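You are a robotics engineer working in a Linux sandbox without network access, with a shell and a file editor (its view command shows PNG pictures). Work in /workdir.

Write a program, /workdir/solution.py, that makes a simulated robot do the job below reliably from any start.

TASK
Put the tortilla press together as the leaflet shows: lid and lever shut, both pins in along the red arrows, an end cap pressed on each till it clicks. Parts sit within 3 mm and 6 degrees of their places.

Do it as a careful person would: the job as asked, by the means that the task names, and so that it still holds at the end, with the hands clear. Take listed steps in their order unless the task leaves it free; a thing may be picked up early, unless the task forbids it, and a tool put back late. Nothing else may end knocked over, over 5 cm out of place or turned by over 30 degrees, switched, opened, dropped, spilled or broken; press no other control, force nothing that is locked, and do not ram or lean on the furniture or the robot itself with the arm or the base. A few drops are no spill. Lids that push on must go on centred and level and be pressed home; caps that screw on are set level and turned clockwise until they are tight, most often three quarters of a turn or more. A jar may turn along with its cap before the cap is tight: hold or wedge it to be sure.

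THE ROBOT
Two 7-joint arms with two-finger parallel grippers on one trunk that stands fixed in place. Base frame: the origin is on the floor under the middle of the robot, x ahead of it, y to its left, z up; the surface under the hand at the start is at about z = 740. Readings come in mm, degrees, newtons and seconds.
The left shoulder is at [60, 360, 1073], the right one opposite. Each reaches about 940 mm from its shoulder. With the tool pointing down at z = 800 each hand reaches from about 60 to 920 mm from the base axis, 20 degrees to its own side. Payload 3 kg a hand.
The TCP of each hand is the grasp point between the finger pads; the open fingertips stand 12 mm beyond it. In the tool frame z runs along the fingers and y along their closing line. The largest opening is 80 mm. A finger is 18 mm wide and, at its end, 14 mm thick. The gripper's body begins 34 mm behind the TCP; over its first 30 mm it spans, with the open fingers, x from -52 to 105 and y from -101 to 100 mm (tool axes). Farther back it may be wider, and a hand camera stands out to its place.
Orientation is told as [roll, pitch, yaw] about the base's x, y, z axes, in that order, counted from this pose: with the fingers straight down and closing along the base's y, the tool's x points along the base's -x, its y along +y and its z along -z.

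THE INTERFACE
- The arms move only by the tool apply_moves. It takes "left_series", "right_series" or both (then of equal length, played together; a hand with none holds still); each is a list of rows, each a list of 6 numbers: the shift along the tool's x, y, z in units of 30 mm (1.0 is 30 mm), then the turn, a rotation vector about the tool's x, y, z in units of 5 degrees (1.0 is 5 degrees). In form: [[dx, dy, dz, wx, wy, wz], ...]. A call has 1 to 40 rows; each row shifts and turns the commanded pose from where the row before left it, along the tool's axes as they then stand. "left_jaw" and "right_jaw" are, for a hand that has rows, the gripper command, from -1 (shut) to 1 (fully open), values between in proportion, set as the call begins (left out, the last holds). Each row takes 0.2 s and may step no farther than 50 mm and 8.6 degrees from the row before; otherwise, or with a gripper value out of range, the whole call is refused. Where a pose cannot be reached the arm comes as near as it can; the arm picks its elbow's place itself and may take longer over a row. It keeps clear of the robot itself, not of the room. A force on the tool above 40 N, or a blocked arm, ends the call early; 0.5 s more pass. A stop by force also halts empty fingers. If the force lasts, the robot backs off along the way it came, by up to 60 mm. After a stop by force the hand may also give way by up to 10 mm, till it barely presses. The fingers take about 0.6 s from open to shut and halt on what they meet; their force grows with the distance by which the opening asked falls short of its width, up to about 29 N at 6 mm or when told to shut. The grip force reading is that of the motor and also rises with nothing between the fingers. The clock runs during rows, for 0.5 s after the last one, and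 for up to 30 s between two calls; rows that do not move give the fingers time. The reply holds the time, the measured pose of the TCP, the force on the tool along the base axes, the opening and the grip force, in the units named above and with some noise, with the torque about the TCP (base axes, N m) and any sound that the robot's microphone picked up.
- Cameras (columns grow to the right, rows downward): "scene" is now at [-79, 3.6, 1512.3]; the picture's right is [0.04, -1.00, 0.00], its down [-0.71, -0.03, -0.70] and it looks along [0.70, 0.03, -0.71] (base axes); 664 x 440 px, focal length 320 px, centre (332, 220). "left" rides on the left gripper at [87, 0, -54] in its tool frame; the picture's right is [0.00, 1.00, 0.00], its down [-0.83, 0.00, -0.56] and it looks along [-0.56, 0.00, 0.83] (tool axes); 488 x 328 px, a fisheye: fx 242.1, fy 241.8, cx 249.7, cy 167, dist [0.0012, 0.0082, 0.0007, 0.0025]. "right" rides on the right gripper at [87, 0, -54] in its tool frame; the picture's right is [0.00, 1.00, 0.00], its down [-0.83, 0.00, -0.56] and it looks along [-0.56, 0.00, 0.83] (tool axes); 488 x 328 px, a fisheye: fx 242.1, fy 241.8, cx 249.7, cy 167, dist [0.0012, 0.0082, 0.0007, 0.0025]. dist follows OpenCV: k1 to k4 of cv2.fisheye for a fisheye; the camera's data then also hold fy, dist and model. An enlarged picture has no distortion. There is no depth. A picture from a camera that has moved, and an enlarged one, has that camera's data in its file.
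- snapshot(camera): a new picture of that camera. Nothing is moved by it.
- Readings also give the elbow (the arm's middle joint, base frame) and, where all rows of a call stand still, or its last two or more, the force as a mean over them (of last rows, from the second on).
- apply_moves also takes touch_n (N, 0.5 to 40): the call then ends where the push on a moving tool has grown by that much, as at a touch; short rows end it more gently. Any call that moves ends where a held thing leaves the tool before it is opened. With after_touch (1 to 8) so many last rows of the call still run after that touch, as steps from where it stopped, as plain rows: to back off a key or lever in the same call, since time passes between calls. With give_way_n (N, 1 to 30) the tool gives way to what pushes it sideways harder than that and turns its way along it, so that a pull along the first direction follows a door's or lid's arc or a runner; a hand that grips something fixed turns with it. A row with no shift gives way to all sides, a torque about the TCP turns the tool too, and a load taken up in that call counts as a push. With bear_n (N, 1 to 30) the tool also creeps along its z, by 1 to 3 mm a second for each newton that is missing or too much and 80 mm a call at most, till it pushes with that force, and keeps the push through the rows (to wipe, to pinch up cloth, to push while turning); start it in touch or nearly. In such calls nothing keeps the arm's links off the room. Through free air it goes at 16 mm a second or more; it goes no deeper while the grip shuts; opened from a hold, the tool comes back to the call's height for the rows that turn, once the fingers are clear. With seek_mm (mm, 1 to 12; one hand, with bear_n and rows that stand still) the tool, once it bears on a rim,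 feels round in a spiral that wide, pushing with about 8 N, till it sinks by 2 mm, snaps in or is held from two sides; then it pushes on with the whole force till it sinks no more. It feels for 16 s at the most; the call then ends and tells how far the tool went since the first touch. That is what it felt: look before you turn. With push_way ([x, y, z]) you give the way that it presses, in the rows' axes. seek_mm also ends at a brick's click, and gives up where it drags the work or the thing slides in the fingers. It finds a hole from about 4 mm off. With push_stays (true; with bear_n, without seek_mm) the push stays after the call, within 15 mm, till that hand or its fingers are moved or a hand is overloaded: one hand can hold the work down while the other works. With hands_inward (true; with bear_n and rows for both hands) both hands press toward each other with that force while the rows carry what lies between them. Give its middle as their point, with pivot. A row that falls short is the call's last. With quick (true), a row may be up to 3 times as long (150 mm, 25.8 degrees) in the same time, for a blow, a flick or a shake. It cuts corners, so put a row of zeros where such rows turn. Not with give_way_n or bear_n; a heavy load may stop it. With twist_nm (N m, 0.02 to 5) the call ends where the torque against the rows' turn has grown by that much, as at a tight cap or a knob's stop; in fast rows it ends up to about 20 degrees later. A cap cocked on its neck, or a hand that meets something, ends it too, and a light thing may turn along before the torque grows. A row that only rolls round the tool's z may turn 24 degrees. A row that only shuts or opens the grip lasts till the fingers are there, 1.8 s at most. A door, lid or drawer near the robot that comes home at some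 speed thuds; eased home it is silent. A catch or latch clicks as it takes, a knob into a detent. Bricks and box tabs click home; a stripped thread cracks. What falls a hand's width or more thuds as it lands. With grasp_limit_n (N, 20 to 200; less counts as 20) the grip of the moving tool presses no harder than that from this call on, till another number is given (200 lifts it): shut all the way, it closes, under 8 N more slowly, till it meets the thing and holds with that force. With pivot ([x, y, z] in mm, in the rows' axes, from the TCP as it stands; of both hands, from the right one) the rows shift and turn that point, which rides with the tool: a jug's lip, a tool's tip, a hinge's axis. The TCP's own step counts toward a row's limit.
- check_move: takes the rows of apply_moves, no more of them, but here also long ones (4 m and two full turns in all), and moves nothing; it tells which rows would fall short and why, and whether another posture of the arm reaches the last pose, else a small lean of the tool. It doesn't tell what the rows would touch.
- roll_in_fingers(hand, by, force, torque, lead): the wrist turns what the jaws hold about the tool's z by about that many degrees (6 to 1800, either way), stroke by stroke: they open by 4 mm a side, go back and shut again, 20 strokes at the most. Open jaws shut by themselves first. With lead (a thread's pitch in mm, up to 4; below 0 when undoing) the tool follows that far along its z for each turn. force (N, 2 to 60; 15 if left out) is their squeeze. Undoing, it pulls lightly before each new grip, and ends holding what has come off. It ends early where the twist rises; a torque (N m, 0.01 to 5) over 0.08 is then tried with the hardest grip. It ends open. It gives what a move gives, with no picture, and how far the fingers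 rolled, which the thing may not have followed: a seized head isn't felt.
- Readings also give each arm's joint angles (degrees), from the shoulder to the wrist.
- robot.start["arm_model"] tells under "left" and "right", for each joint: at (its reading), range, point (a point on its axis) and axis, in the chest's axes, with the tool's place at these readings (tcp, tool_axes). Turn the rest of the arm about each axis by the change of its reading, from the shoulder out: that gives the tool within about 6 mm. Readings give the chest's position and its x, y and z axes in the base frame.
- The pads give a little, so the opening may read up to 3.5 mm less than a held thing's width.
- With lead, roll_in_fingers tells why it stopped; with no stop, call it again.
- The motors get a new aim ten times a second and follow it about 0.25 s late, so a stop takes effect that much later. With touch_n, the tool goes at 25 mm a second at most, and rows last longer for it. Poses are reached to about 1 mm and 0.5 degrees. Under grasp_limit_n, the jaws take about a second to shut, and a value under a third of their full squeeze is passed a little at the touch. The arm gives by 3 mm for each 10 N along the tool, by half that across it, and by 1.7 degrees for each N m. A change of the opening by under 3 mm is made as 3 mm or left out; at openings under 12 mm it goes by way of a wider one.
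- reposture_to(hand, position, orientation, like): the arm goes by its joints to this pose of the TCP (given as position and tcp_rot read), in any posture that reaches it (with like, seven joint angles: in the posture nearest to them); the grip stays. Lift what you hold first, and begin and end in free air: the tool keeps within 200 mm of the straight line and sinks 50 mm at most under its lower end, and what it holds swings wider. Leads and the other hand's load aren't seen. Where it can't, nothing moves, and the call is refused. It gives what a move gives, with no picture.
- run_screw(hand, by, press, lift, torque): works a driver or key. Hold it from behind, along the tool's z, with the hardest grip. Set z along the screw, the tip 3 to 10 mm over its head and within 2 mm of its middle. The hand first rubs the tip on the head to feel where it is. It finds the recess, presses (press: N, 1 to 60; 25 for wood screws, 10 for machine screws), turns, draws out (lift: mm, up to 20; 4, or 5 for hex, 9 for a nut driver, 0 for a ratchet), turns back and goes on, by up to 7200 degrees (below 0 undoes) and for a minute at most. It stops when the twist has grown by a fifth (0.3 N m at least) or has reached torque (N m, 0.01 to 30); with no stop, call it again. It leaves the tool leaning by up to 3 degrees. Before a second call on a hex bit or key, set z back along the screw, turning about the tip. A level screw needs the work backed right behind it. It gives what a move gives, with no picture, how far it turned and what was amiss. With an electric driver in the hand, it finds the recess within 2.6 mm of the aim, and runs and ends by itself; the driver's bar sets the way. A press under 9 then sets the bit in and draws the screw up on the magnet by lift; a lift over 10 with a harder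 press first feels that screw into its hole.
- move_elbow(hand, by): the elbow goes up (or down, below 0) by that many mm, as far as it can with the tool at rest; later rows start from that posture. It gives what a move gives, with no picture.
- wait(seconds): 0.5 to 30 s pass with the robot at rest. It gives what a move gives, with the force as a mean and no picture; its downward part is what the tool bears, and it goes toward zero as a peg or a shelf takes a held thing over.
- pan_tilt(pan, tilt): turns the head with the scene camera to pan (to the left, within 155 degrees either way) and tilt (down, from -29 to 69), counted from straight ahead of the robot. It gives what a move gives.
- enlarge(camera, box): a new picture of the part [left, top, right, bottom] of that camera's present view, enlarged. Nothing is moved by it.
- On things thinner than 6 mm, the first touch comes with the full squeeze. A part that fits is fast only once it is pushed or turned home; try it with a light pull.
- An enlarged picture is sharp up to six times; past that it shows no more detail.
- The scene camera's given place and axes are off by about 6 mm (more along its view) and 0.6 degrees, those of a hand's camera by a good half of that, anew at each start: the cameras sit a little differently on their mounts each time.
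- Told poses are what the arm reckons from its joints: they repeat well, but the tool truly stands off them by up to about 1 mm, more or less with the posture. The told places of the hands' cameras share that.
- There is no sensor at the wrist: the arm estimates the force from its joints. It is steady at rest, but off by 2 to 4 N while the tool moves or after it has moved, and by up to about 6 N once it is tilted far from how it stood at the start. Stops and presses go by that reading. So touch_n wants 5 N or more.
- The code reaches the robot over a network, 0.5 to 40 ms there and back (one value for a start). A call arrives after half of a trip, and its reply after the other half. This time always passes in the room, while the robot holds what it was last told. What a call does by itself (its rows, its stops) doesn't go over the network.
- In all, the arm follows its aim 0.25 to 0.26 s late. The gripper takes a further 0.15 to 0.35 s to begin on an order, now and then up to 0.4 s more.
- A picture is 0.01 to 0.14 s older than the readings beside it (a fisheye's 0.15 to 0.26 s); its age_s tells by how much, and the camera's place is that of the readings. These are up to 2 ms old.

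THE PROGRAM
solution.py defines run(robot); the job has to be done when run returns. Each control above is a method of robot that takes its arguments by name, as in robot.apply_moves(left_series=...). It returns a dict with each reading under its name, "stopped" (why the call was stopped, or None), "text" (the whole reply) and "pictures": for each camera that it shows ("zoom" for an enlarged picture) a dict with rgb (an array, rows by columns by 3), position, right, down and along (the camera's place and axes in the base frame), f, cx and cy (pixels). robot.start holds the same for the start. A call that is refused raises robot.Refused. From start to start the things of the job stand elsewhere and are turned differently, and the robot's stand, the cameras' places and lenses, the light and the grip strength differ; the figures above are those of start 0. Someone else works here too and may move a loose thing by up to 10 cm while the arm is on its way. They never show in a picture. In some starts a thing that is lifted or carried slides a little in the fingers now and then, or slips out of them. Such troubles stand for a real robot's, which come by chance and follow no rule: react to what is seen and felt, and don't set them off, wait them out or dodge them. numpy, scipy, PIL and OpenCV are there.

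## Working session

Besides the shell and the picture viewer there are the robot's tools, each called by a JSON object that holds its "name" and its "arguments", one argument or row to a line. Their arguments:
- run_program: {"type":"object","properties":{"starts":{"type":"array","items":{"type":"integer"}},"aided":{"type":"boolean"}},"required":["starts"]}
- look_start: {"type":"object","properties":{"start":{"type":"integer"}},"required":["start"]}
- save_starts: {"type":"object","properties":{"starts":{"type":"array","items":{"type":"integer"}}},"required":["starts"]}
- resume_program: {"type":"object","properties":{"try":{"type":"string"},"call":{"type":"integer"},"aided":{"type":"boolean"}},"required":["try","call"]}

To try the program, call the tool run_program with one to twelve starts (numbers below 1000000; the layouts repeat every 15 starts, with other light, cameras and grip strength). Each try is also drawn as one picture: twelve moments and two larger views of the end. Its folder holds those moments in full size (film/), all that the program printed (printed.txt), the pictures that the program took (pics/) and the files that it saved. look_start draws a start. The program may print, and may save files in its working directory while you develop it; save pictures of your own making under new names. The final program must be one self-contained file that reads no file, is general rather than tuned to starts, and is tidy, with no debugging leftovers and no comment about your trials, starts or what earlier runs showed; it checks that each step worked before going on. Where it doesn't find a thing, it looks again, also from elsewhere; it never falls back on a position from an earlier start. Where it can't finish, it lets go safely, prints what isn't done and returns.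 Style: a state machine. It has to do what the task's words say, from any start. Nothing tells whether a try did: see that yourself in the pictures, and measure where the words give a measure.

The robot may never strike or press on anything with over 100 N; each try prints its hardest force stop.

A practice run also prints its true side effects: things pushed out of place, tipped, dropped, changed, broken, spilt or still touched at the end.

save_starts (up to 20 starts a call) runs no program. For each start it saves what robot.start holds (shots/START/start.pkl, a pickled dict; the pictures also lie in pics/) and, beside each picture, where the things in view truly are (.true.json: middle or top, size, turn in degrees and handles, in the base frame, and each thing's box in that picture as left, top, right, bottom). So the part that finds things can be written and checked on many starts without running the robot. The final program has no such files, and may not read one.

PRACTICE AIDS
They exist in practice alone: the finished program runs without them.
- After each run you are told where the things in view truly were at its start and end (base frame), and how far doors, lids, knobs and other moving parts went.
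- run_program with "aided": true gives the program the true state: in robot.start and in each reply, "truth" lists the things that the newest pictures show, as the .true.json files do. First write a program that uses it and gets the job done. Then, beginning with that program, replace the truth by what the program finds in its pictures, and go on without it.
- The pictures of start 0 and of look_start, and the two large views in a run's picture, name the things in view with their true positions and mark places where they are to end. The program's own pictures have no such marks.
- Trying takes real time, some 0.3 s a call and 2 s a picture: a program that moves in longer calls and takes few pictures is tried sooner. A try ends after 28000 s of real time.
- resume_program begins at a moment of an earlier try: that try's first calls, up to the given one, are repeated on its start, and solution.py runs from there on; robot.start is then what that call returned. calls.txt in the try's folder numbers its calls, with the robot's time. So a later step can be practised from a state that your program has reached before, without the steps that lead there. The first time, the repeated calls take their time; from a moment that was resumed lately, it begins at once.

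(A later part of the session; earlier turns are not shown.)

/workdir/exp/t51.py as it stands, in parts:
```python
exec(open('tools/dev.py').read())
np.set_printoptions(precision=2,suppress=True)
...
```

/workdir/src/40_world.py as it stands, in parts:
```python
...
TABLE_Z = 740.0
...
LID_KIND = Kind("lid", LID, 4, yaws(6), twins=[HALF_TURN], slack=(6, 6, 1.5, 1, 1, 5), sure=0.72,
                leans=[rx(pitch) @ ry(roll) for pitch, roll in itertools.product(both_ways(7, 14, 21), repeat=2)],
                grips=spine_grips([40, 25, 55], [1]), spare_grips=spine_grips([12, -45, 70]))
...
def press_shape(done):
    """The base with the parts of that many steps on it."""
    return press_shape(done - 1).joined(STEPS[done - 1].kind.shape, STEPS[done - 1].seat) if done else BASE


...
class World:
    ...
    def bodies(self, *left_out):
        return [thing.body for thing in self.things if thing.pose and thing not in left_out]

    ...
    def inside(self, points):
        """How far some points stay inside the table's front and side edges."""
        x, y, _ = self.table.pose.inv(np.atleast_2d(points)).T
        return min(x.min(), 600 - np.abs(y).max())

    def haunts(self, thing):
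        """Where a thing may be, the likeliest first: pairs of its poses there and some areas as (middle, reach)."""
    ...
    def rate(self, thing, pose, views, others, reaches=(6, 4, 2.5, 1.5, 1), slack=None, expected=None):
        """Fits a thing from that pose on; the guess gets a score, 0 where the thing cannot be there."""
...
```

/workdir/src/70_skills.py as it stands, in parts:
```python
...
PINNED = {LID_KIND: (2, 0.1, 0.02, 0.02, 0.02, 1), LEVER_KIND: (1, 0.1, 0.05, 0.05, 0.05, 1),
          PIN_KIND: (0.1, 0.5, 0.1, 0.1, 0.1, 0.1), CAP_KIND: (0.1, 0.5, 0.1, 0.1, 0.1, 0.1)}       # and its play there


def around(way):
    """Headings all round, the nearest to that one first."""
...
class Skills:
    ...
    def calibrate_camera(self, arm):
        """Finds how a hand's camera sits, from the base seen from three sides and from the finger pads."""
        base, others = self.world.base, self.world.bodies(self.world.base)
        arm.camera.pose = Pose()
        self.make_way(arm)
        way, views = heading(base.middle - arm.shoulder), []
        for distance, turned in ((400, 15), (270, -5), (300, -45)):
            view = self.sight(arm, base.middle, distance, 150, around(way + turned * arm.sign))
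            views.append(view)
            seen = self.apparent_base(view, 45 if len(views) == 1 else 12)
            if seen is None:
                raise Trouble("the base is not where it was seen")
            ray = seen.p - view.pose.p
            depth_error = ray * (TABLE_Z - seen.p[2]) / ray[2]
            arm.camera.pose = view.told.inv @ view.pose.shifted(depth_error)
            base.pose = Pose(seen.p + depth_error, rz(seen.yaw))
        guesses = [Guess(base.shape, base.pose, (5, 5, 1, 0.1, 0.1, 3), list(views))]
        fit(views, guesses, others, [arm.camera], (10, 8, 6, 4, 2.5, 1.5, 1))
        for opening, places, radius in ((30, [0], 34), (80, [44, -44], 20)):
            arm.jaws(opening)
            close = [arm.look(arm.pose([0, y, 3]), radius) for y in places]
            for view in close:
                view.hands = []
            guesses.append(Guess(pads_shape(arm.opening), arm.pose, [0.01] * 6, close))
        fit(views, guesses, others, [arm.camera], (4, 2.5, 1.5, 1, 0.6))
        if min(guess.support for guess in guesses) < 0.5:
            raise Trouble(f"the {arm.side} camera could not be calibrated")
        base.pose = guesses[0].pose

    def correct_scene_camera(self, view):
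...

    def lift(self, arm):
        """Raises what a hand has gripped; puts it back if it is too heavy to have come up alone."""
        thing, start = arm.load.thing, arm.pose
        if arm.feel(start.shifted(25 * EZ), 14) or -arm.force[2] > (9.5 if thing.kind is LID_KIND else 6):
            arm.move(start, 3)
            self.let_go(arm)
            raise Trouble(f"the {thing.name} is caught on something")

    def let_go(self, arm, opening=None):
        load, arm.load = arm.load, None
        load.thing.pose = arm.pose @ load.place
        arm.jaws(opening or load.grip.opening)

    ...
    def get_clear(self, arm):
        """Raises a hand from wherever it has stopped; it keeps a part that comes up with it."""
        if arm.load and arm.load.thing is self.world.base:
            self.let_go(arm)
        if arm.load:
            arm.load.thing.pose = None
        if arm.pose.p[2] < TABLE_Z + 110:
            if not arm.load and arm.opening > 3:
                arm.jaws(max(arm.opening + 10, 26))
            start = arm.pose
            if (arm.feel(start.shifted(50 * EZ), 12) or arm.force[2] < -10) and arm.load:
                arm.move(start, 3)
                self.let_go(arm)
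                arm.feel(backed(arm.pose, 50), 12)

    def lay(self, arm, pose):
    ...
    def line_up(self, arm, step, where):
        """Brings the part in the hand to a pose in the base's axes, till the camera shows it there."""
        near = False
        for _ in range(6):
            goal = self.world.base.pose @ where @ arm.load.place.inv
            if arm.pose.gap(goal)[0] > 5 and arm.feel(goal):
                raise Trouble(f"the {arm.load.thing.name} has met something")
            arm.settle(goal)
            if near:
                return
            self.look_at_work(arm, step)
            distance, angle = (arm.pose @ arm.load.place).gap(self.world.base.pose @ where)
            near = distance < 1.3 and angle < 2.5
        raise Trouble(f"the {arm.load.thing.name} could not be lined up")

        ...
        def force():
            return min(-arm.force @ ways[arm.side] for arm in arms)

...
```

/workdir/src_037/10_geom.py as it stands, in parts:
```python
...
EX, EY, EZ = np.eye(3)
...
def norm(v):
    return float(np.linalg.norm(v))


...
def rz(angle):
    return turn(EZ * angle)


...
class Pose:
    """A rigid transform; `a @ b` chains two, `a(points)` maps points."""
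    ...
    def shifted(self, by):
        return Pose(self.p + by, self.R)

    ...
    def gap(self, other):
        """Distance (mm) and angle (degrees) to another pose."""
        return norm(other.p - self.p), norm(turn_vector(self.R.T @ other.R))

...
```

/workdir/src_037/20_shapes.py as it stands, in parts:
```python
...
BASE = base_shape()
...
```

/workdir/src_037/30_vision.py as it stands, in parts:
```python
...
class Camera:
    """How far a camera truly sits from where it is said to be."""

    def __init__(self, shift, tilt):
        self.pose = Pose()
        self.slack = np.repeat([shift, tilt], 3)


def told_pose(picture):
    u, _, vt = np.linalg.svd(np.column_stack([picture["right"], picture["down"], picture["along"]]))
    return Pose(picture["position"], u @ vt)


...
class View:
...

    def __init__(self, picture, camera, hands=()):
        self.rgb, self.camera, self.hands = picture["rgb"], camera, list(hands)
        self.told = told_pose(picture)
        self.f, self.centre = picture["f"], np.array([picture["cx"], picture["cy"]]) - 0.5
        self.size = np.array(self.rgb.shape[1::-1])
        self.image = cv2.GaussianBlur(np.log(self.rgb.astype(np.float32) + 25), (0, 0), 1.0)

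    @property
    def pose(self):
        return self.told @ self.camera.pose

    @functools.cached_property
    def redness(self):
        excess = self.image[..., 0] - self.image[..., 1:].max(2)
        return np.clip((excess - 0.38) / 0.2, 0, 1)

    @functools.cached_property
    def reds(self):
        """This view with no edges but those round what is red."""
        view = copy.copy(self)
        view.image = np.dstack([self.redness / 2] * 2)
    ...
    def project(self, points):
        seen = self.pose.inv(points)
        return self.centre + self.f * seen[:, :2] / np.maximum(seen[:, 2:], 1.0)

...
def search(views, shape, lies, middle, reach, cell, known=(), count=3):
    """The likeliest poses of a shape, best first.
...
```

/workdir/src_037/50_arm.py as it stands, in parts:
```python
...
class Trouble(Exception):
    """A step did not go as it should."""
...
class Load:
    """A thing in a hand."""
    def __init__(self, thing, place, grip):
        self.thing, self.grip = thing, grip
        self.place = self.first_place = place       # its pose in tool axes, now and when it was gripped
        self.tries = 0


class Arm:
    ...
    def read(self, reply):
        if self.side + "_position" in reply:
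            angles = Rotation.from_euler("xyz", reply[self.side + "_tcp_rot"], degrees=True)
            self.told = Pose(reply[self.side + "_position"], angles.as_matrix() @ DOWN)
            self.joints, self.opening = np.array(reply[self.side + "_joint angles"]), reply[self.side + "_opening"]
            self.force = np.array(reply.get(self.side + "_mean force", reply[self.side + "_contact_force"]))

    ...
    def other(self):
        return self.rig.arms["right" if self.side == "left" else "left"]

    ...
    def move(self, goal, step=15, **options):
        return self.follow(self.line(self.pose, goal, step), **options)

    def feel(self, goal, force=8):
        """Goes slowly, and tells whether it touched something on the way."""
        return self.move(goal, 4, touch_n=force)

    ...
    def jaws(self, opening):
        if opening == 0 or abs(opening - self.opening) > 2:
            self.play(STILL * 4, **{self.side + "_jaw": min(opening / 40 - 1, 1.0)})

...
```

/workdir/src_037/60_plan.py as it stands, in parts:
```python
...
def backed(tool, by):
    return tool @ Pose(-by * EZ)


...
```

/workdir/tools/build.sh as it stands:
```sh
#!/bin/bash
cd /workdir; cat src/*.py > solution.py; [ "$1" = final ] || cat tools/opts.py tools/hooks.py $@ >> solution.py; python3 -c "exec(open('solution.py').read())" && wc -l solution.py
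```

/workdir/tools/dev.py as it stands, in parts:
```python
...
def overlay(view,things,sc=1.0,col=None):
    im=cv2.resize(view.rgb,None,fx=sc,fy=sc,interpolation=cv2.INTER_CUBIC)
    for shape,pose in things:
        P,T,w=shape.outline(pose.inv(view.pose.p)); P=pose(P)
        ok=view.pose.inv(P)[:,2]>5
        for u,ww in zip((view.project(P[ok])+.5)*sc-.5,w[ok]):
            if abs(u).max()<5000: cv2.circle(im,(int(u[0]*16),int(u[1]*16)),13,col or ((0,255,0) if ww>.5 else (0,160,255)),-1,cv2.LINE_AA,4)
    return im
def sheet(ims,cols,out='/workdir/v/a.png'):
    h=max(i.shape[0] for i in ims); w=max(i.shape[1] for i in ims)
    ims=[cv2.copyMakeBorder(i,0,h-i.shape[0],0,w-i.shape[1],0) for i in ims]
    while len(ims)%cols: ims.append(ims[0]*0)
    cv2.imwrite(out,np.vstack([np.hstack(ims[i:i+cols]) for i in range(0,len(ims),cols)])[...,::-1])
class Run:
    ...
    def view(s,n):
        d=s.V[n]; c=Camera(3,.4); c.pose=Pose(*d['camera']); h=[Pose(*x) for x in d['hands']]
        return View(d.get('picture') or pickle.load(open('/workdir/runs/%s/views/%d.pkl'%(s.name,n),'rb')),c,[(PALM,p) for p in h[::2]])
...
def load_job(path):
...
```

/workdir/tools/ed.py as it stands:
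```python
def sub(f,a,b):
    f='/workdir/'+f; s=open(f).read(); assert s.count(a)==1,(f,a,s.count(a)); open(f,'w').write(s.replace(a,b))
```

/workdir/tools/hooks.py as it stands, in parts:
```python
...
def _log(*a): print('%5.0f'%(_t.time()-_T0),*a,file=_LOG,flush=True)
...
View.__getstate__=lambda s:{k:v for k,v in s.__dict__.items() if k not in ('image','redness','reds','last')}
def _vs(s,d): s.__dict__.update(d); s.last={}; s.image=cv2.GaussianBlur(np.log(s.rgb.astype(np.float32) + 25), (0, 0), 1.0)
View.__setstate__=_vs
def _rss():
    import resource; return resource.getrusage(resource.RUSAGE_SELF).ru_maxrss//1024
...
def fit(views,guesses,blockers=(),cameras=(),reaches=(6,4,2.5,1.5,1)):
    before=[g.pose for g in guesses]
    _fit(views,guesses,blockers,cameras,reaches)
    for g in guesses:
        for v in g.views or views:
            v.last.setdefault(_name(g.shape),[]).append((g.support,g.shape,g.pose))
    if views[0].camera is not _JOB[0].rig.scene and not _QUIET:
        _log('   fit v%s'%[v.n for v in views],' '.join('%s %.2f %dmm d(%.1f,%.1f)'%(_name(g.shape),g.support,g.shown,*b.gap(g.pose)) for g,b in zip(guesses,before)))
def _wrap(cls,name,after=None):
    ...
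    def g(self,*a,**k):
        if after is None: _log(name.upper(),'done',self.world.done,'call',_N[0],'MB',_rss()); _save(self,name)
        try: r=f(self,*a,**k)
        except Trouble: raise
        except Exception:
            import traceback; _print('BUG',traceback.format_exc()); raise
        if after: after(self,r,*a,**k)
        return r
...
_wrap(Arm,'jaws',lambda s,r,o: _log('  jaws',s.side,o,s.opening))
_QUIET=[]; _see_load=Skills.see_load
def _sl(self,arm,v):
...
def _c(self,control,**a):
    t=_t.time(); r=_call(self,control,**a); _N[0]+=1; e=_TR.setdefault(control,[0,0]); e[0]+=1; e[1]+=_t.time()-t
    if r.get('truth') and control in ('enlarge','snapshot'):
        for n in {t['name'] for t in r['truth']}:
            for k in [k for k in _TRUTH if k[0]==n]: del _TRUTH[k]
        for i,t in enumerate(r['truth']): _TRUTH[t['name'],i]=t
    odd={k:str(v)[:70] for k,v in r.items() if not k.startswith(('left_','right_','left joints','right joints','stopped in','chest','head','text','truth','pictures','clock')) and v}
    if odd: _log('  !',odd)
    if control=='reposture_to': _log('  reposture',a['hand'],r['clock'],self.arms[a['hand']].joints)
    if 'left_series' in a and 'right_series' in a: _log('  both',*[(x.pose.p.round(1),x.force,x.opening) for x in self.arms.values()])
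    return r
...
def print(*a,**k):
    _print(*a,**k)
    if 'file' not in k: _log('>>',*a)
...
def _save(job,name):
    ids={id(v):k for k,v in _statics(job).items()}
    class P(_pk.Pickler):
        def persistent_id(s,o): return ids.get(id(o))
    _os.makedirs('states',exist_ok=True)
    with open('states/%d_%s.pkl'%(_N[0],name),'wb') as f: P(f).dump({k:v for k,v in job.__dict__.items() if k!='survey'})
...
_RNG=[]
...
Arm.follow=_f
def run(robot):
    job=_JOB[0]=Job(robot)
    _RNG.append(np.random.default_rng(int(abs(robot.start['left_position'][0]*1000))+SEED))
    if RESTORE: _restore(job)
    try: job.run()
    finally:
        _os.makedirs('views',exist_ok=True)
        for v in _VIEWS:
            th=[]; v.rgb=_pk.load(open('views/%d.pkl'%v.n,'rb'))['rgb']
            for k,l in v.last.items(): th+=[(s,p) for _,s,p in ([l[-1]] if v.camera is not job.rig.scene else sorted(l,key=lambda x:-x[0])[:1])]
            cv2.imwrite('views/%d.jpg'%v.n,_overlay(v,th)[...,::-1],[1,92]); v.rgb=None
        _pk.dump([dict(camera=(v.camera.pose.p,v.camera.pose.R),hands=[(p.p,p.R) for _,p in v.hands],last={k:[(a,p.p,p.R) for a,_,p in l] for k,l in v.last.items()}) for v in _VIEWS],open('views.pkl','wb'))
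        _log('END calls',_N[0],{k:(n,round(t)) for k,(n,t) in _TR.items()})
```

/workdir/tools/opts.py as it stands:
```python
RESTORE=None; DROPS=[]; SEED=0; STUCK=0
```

```bash
cd /workdir && python3 - <<'E'
import sys; sys.path.insert(0,'tools')
from ed import sub
sub('src/30_vision.py','''    """How far a camera truly sits from where it is said to be."""

    def __init__(self, shift, tilt):
        self.pose = Pose()
''','''    """How a camera's true place and focal length differ from the told ones."""

    def __init__(self, shift, tilt):
        self.pose, self.zoom = Pose(), 1.0
''')
sub('src/30_vision.py','''        self.told = told_pose(picture)
        self.f, self.centre = picture["f"], np.array([picture["cx"], picture["cy"]]) - 0.5
''','''        self.told, self.told_f = told_pose(picture), picture["f"]
        self.centre = np.array([picture["cx"], picture["cy"]]) - 0.5
''')
sub('src/30_vision.py','''    @functools.cached_property
    def redness(self):''','''    @property
    def f(self):
        return self.told_f * self.camera.zoom

    @functools.cached_property
    def redness(self):''')
sub('src/70_skills.py','''        """Finds how a hand's camera sits, from the base seen from three sides and from the finger pads."""
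        base, others = self.world.base, self.world.bodies(self.world.base)
        arm.camera.pose = Pose()
''','''        """Finds how a hand's camera sits, from the base seen from three sides and from the finger pads.

        Its focal length is the one with which the base is seen to stand on the table.
        """
        base, others = self.world.base, self.world.bodies(self.world.base)
        arm.camera.pose, arm.camera.zoom = Pose(), 1.0
''')
sub('src/70_skills.py','''        fit(views, guesses, others, [arm.camera], (4, 2.5, 1.5, 1, 0.6))
        if min''','''        fit(views, guesses, others, [arm.camera], (4, 2.5, 1.5, 1, 0.6))
        for _ in range(2):
            arm.camera.zoom *= 1 + np.clip((guesses[0].pose.p[2] - TABLE_Z) / DEPTH_PER_ZOOM, -0.015, 0.015)
            fit(views, guesses, others, [arm.camera], (2.5, 1.5, 1, 0.6))
        if min''')
sub('src/70_skills.py','''       # and its play there

''','''       # and its play there
DEPTH_PER_ZOOM = 190.0      # mm by which the base is seen lower in a calibration, for each unit of a camera's zoom

''')
sub('src/70_skills.py','''    def lift(self, arm):
        """Raises what a hand has gripped; puts it back if it is too heavy to have come up alone."""
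        thing, start = arm.load.thing, arm.pose
        if arm.feel(start.shifted(25 * EZ), 14) or -arm.force[2] > (9.5 if thing.kind is LID_KIND else 6):
            arm.move(start, 3)
            self.let_go(arm)
            raise Trouble(f"the {thing.name} is caught on something")
''','''    def comes_up(self, arm, height):
        """Raises what a hand has gripped, and tells whether it came up alone; if not, puts it back and lets go."""
        start = arm.pose
        if arm.feel(start.shifted(height * EZ), 14) or -arm.force[2] > (9.5 if arm.load.thing.kind is LID_KIND else 6):
            arm.move(start, 3)
            self.let_go(arm)
        return arm.load is not None

    def lift(self, arm):
        name = arm.load.thing.name
        if not self.comes_up(arm, 25):
            raise Trouble(f"the {name} is caught on something")
''')
sub('src/70_skills.py','''        """Raises a hand from wherever it has stopped; it keeps a part that comes up with it."""
        if arm.load and arm.load.thing is self.world.base:
            self.let_go(arm)
        if arm.load:
            arm.load.thing.pose = None
        if arm.pose.p[2] < TABLE_Z + 110:
            if not arm.load and arm.opening > 3:
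                arm.jaws(max(arm.opening + 10, 26))
            start = arm.pose
            if (arm.feel(start.shifted(50 * EZ), 12) or arm.force[2] < -10) and arm.load:
                arm.move(start, 3)
                self.let_go(arm)
                arm.feel(backed(arm.pose, 50), 12)
''','''        """Raises a hand from wherever it has stopped; it keeps a part that comes out of the press and up with it."""
        if arm.load and arm.load.lined_up:
            lined_up, arm.load.lined_up = arm.load.lined_up, None
            if arm.feel(lined_up, 10) and arm.pose.gap(lined_up)[0] > 10:
                self.let_go(arm)
        if arm.load and arm.load.thing is self.world.base:
            self.let_go(arm)
        if arm.load:
            arm.load.thing.pose = None
        if arm.pose.p[2] < TABLE_Z + 110 and not (arm.load and self.comes_up(arm, 50)):
            if arm.opening > 3:
                arm.jaws(max(arm.opening + 10, 26))
            arm.feel(arm.pose.shifted(50 * EZ), 12)
''')
sub('src/70_skills.py','''            if near:
                return
''','''            if near:
                arm.load.lined_up = goal
                return
''')
sub('src/50_arm.py','''        self.tries = 0

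''','''        self.lined_up = None        # the tool's pose from which the thing was last moved into the press
        self.tries = 0

''')
sub('tools/dev.py',"def _vs(s,d): s.__dict__.update(d);","Camera.zoom=1.0; Load.lined_up=None\ndef _vs(s,d): s.__dict__.update(d); s.__dict__.setdefault('told_f',d.get('f'));")
sub('tools/dev.py',"c.pose=Pose(*d['camera']);","c.pose=Pose(*d['camera']); c.zoom=d.get('zoom',1.0);")
sub('tools/hooks.py',"def _vs(s,d): s.__dict__.update(d);","Camera.zoom=1.0; Load.lined_up=None\ndef _vs(s,d): s.__dict__.update(d); s.__dict__.setdefault('told_f',d.get('f'));")
sub('tools/hooks.py',"dict(camera=(v.camera.pose.p,v.camera.pose.R),","dict(camera=(v.camera.pose.p,v.camera.pose.R),zoom=v.camera.zoom,")
sub('tools/hooks.py',"_QUIET=[];","_wrap(Skills,'calibrate_camera',lambda s,r,arm: _log('  camera',arm.side,arm.camera.pose,'zoom %.4f'%arm.camera.zoom,s.world.base.pose))\n_QUIET=[];")
sub('tools/hooks.py',"'stopped in',","'stopped in','stops so far',")
E
cat > exp/t56.py <<'E'
import sys; sys.path.insert(0,'tools')
from dev import *
j=load_job('041_start103/states/289_look_around.pkl'); r=Run('041_start103'); w=j.world
print(w.table.pose,[ (t.name,t.pose) for t in w.things])
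import re
L=open('runs/041_start103/log.txt').read()
v=r.view(53); print(v.rgb.shape, v.pose); v.hands=[]
b=Pose([527,-299,740],rz(-138))
for sh in (BASE,press_shape(1)):
    w.base.shape=sh
    g=w.rate(w.base,b,[v],[]); print(g.pose,g.score,g.support, w.inside(g.pose(sh.middle)))
    for lies,areas in w.haunts(w.base):
        for a in areas: print(search([v],sh,lies,*a,4,[])[:2])
px=v.project(np.array([[527,-299,760.]]))[0].astype(int)
im=overlay(v,[(sh,g.pose)]); sheet([cv2.resize(im[max(0,px[1]-200):px[1]+200,px[0]-300:px[0]+300],None,fx=1.5,fy=1.5)],1)
E
OMP_NUM_THREADS=1 python3 exp/t56.py
```

```text
(510.2, 179.3, 740.0 | 0.0, 0.0, 0.0) [('base', None), ('leaflet', (1059.0, 220.4, 740.0 | -0.0, 0.0, 4.7)), ('lever', (837.6, -323.4, 746.9 | 1.5, 0.5, 58.3)), ('lever rest', (716.4, -221.9, 740.0 | 0.0, -0.0, 117.3)), ('pin rest', (754.9, -50.5, 740.0 | -0.0, 0.0, -25.1)), ('cap rest', (600.1, 320.5, 740.0 | 0.0, -0.0, 109.4)), ('pin', (776.3, -91.3, 769.8 | -0.0, -0.0, -24.4)), ('cap', (609.3, 291.7, 769.1 | 0.2, -0.0, -160.5)), ('pin', (703.5, -2.1, 749.1 | -5.3, -0.3, 159.3)), ('cap', (589.2, 348.6, 769.0 | -0.7, 0.0, -158.6))]
(692, 1779, 3) (-89.9, 3.3, 1531.4 | -133.4, -0.3, -88.3)
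(528.8, -300.3, 740.0 | -0.0, 0.0, -139.9) 0.22325805469067994 0.22325805469067994 17.833837474456175
[(0.3854294419288635, (552.2, -316.7, 740.0 | 0.0, 0.0, -145.0)), (0.383003294467926, (516.2, -300.7, 740.0 | 0.0, 0.0, 40.0))]
[(0.35232216119766235, (1012.2, 259.3, 740.0 | 0.0, 0.0, 0.0)), (0.35117316246032715, (1016.2, 175.3, 740.0 | 0.0, 0.0, 25.0))]
[(0.3264771103858948, (1028.2, 395.3, 740.0 | 0.0, 0.0, -80.0)), (0.3232266306877136, (1072.2, 383.3, 740.0 | 0.0, 0.0, 135.0))]
(528.4, -300.3, 740.0 | -0.0, 0.0, -140.0) 0.22221918495212292 0.22221918495212292 17.40887624870487
[(0.4245440363883972, (524.2, -312.7, 740.0 | 0.0, 0.0, 50.0)), (0.3577374219894409, (608.2, -292.7, 740.0 | 0.0, 0.0, -155.0))]
[(0.3420579135417938, (1028.2, 367.3, 740.0 | 0.0, 0.0, -100.0)), (0.3412780165672302, (1004.2, 135.3, 740.0 | 0.0, 0.0, 30.0))]
[(0.3456283211708069, (1084.2, 379.3, 740.0 | 0.0, 0.0, -90.0)), (0.30729204416275024, (1048.2, 379.3, 740.0 | 0.0, 0.0, 95.0))]
```

View /workdir/v/a.png

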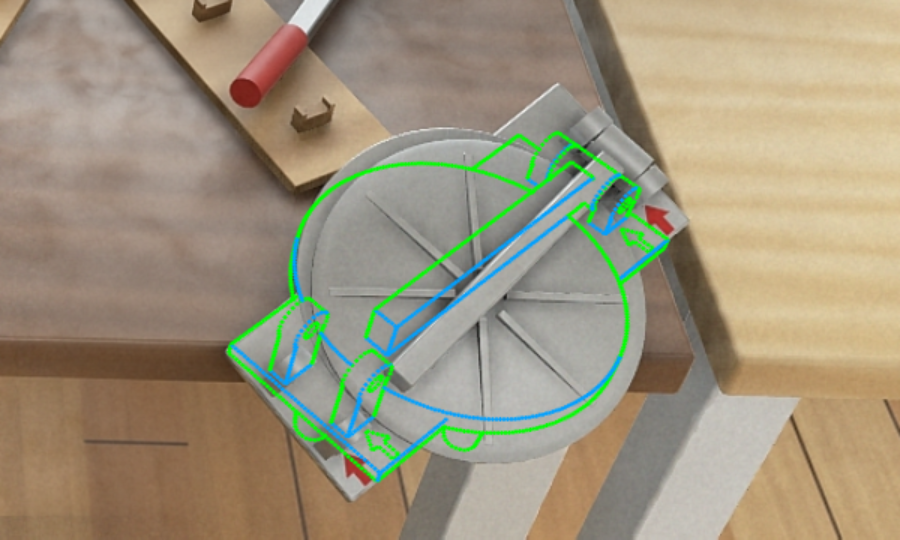

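```bash
cd /workdir && cat > exp/t57.py <<'E'
import re,glob,numpy as np,collections
S=collections.defaultdict(list)
for d in sorted(glob.glob('runs/0[234]*_*')):
    try: L=[l for l in open(d+'/log.txt').read().split('\n') if '  !' not in l]
    except: continue
    name=None
    for i,l in enumerate(L[:-2]):
        m=re.search(r'  at (\w+) ',l)
        if m: name=m[1]
        F=re.search(r'feel .* F \[([^\]]*)\]',L[i+1])
        if F and re.search(r'jaws \w+ 0 ',l) and float(l.split()[-1])>5: S['lift',name].append(float(F[1].split()[2]))
        if F and 'RECOVER' in l: S['recover',''].append(float(F[1].split()[2]))
for k,v in S.items(): print(k,len(v),np.percentile(v,[0,2,10,50,90,100]).round(1))
E
python3 exp/t57.py
```

```text
('lift', None) 12 [-1.8 -1.7 -1.4  0.4  4.6  5.4]
('lift', 'lid') 96 [-7.6 -6.1 -5.6 -4.2 -3.1 -2. ]
('lift', 'pin') 158 [-4.4 -3.7 -2.5 -1.1  0.5  2.2]
('lift', 'cap') 143 [-4.6 -4.  -2.7 -0.8  1.   2.5]
('lift', 'lever') 108 [-4.4 -4.2 -3.3 -1.7 -0.1  2.5]
('recover', '') 69 [-7.9 -5.6 -2.1 -0.6  0.7  2.2]
```

```bash
cd /workdir && python3 - <<'E'
import sys; sys.path.insert(0,'tools')
from ed import sub
sub('src/70_skills.py','''        if arm.pose.p[2] < TABLE_Z + 110 and not (arm.load and self.comes_up(arm, 50)):
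            if arm.opening > 3:
                arm.jaws(max(arm.opening + 10, 26))
            arm.feel(arm.pose.shifted(50 * EZ), 12)
''','''        low = arm.pose.p[2] < TABLE_Z + 110
        if arm.load and (not low or self.comes_up(arm, 50)):
            return
        if low or norm(arm.pose.p - arm.other.pose.p) < 200:
            if arm.opening > 3:
                arm.jaws(max(arm.opening + 10, 26))
            arm.feel(backed(arm.pose, 60), 12)
''')
E
echo "RESTORE=['041_start103/states/246_insert_pin.pkl']; DROPS=[]; SEED=0; STUCK=0" > tools/opts.py && tools/build.sh
```

```text
2309 solution.py
```

{"name": "resume_program", "arguments": {
  "try": "041_start103",
  "call": 246,
  "aided": true
}}

```text
start 103: the program ran to its end; ended at 997 s after 395 calls; force stops 0; side effects: none; picture: runs/042_start103/film.png
truly, at the start (base frame, mm): press base middle [756.0, 116.0, 776.0], turned 91.0 degrees; press lid middle [792.0, 332.0, 753.0], turned -120.0 degrees; press lever middle [746.0, -267.0, 762.0], turned 58.0 degrees; hinge pin middle [724.0, -33.0, 770.0], turned -25.0 degrees; hinge pin middle [787.0, -63.0, 770.0], turned -25.0 degrees; end cap middle [589.0, 347.0, 769.0], turned -161.0 degrees; end cap middle [609.0, 290.0, 769.0], turned -161.0 degrees; cap rest middle [600.0, 319.0, 751.0], turned -71.0 degrees; lever rest middle [716.0, -220.0, 751.0], turned -63.0 degrees; pin rest middle [754.0, -50.0, 755.0], turned -115.0 degrees
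truly, at the end (base frame, mm): press base middle [625.0, 132.0, 776.0], turned -119.0 degrees; press lid middle [639.0, 125.0, 781.0], turned -119.0 degrees; press lever middle [626.0, 131.0, 808.0], turned -119.0 degrees; hinge pin middle [712.0, 84.0, 782.0], turned -29.0 degrees; hinge pin middle [538.0, 179.0, 800.0], turned -29.0 degrees; end cap middle [554.0, 208.0, 800.0], turned 150.0 degrees; end cap middle [728.0, 112.0, 782.0], turned 151.0 degrees; cap rest middle [599.0, 319.0, 751.0], turned -71.0 degrees; yellow tin middle [650.0, -730.0, 749.0], turned -84.0 degrees
Setback: the cap has not clicked.
The lid lies 0.3 mm and the lever 0.7 mm off the middle.
The press is put together.
```

```bash
cd /workdir && python3 - <<'E'
import sys; sys.path.insert(0,'tools')
from ed import sub
sub('tools/hooks.py',"def run(robot):\n    job=_JOB[0]",'''_STATE=['']; _LEFT=[FAULTS]
def _chaos(name):
    f=getattr(Arm,name)
    def g(self,*a,**k):
        r=f(self,*a,**k)
        deep=bool(self.load and self.load.lined_up and self.pose.gap(self.load.lined_up)[0]>10)
        if _LEFT[0] and _STATE[0] not in ('recover','finish','calibrate') and (self.pose.p[2]<TABLE_Z+75 or _STATE[0]=='hand_over') and _RNG[0].random()<(0.22 if deep else 0.15 if _STATE[0]=='hand_over' else 0.035):
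            _LEFT[0]-=1; raise Trouble('injected in %s after %s%s'%(_STATE[0],name,' deep'*deep))
        return r
    setattr(Arm,name,g)
_chaos('look'); _chaos('feel')
def run(robot):
    job=_JOB[0]''')
sub('tools/hooks.py',"'MB',_rss()); _save(self,name)","'MB',_rss()); _save(self,name); _STATE[0]=name")
E
echo "RESTORE=None; DROPS=[]; SEED=0; STUCK=0; FAULTS=7" > tools/opts.py && tools/build.sh
```

```text
2320 solution.py
```

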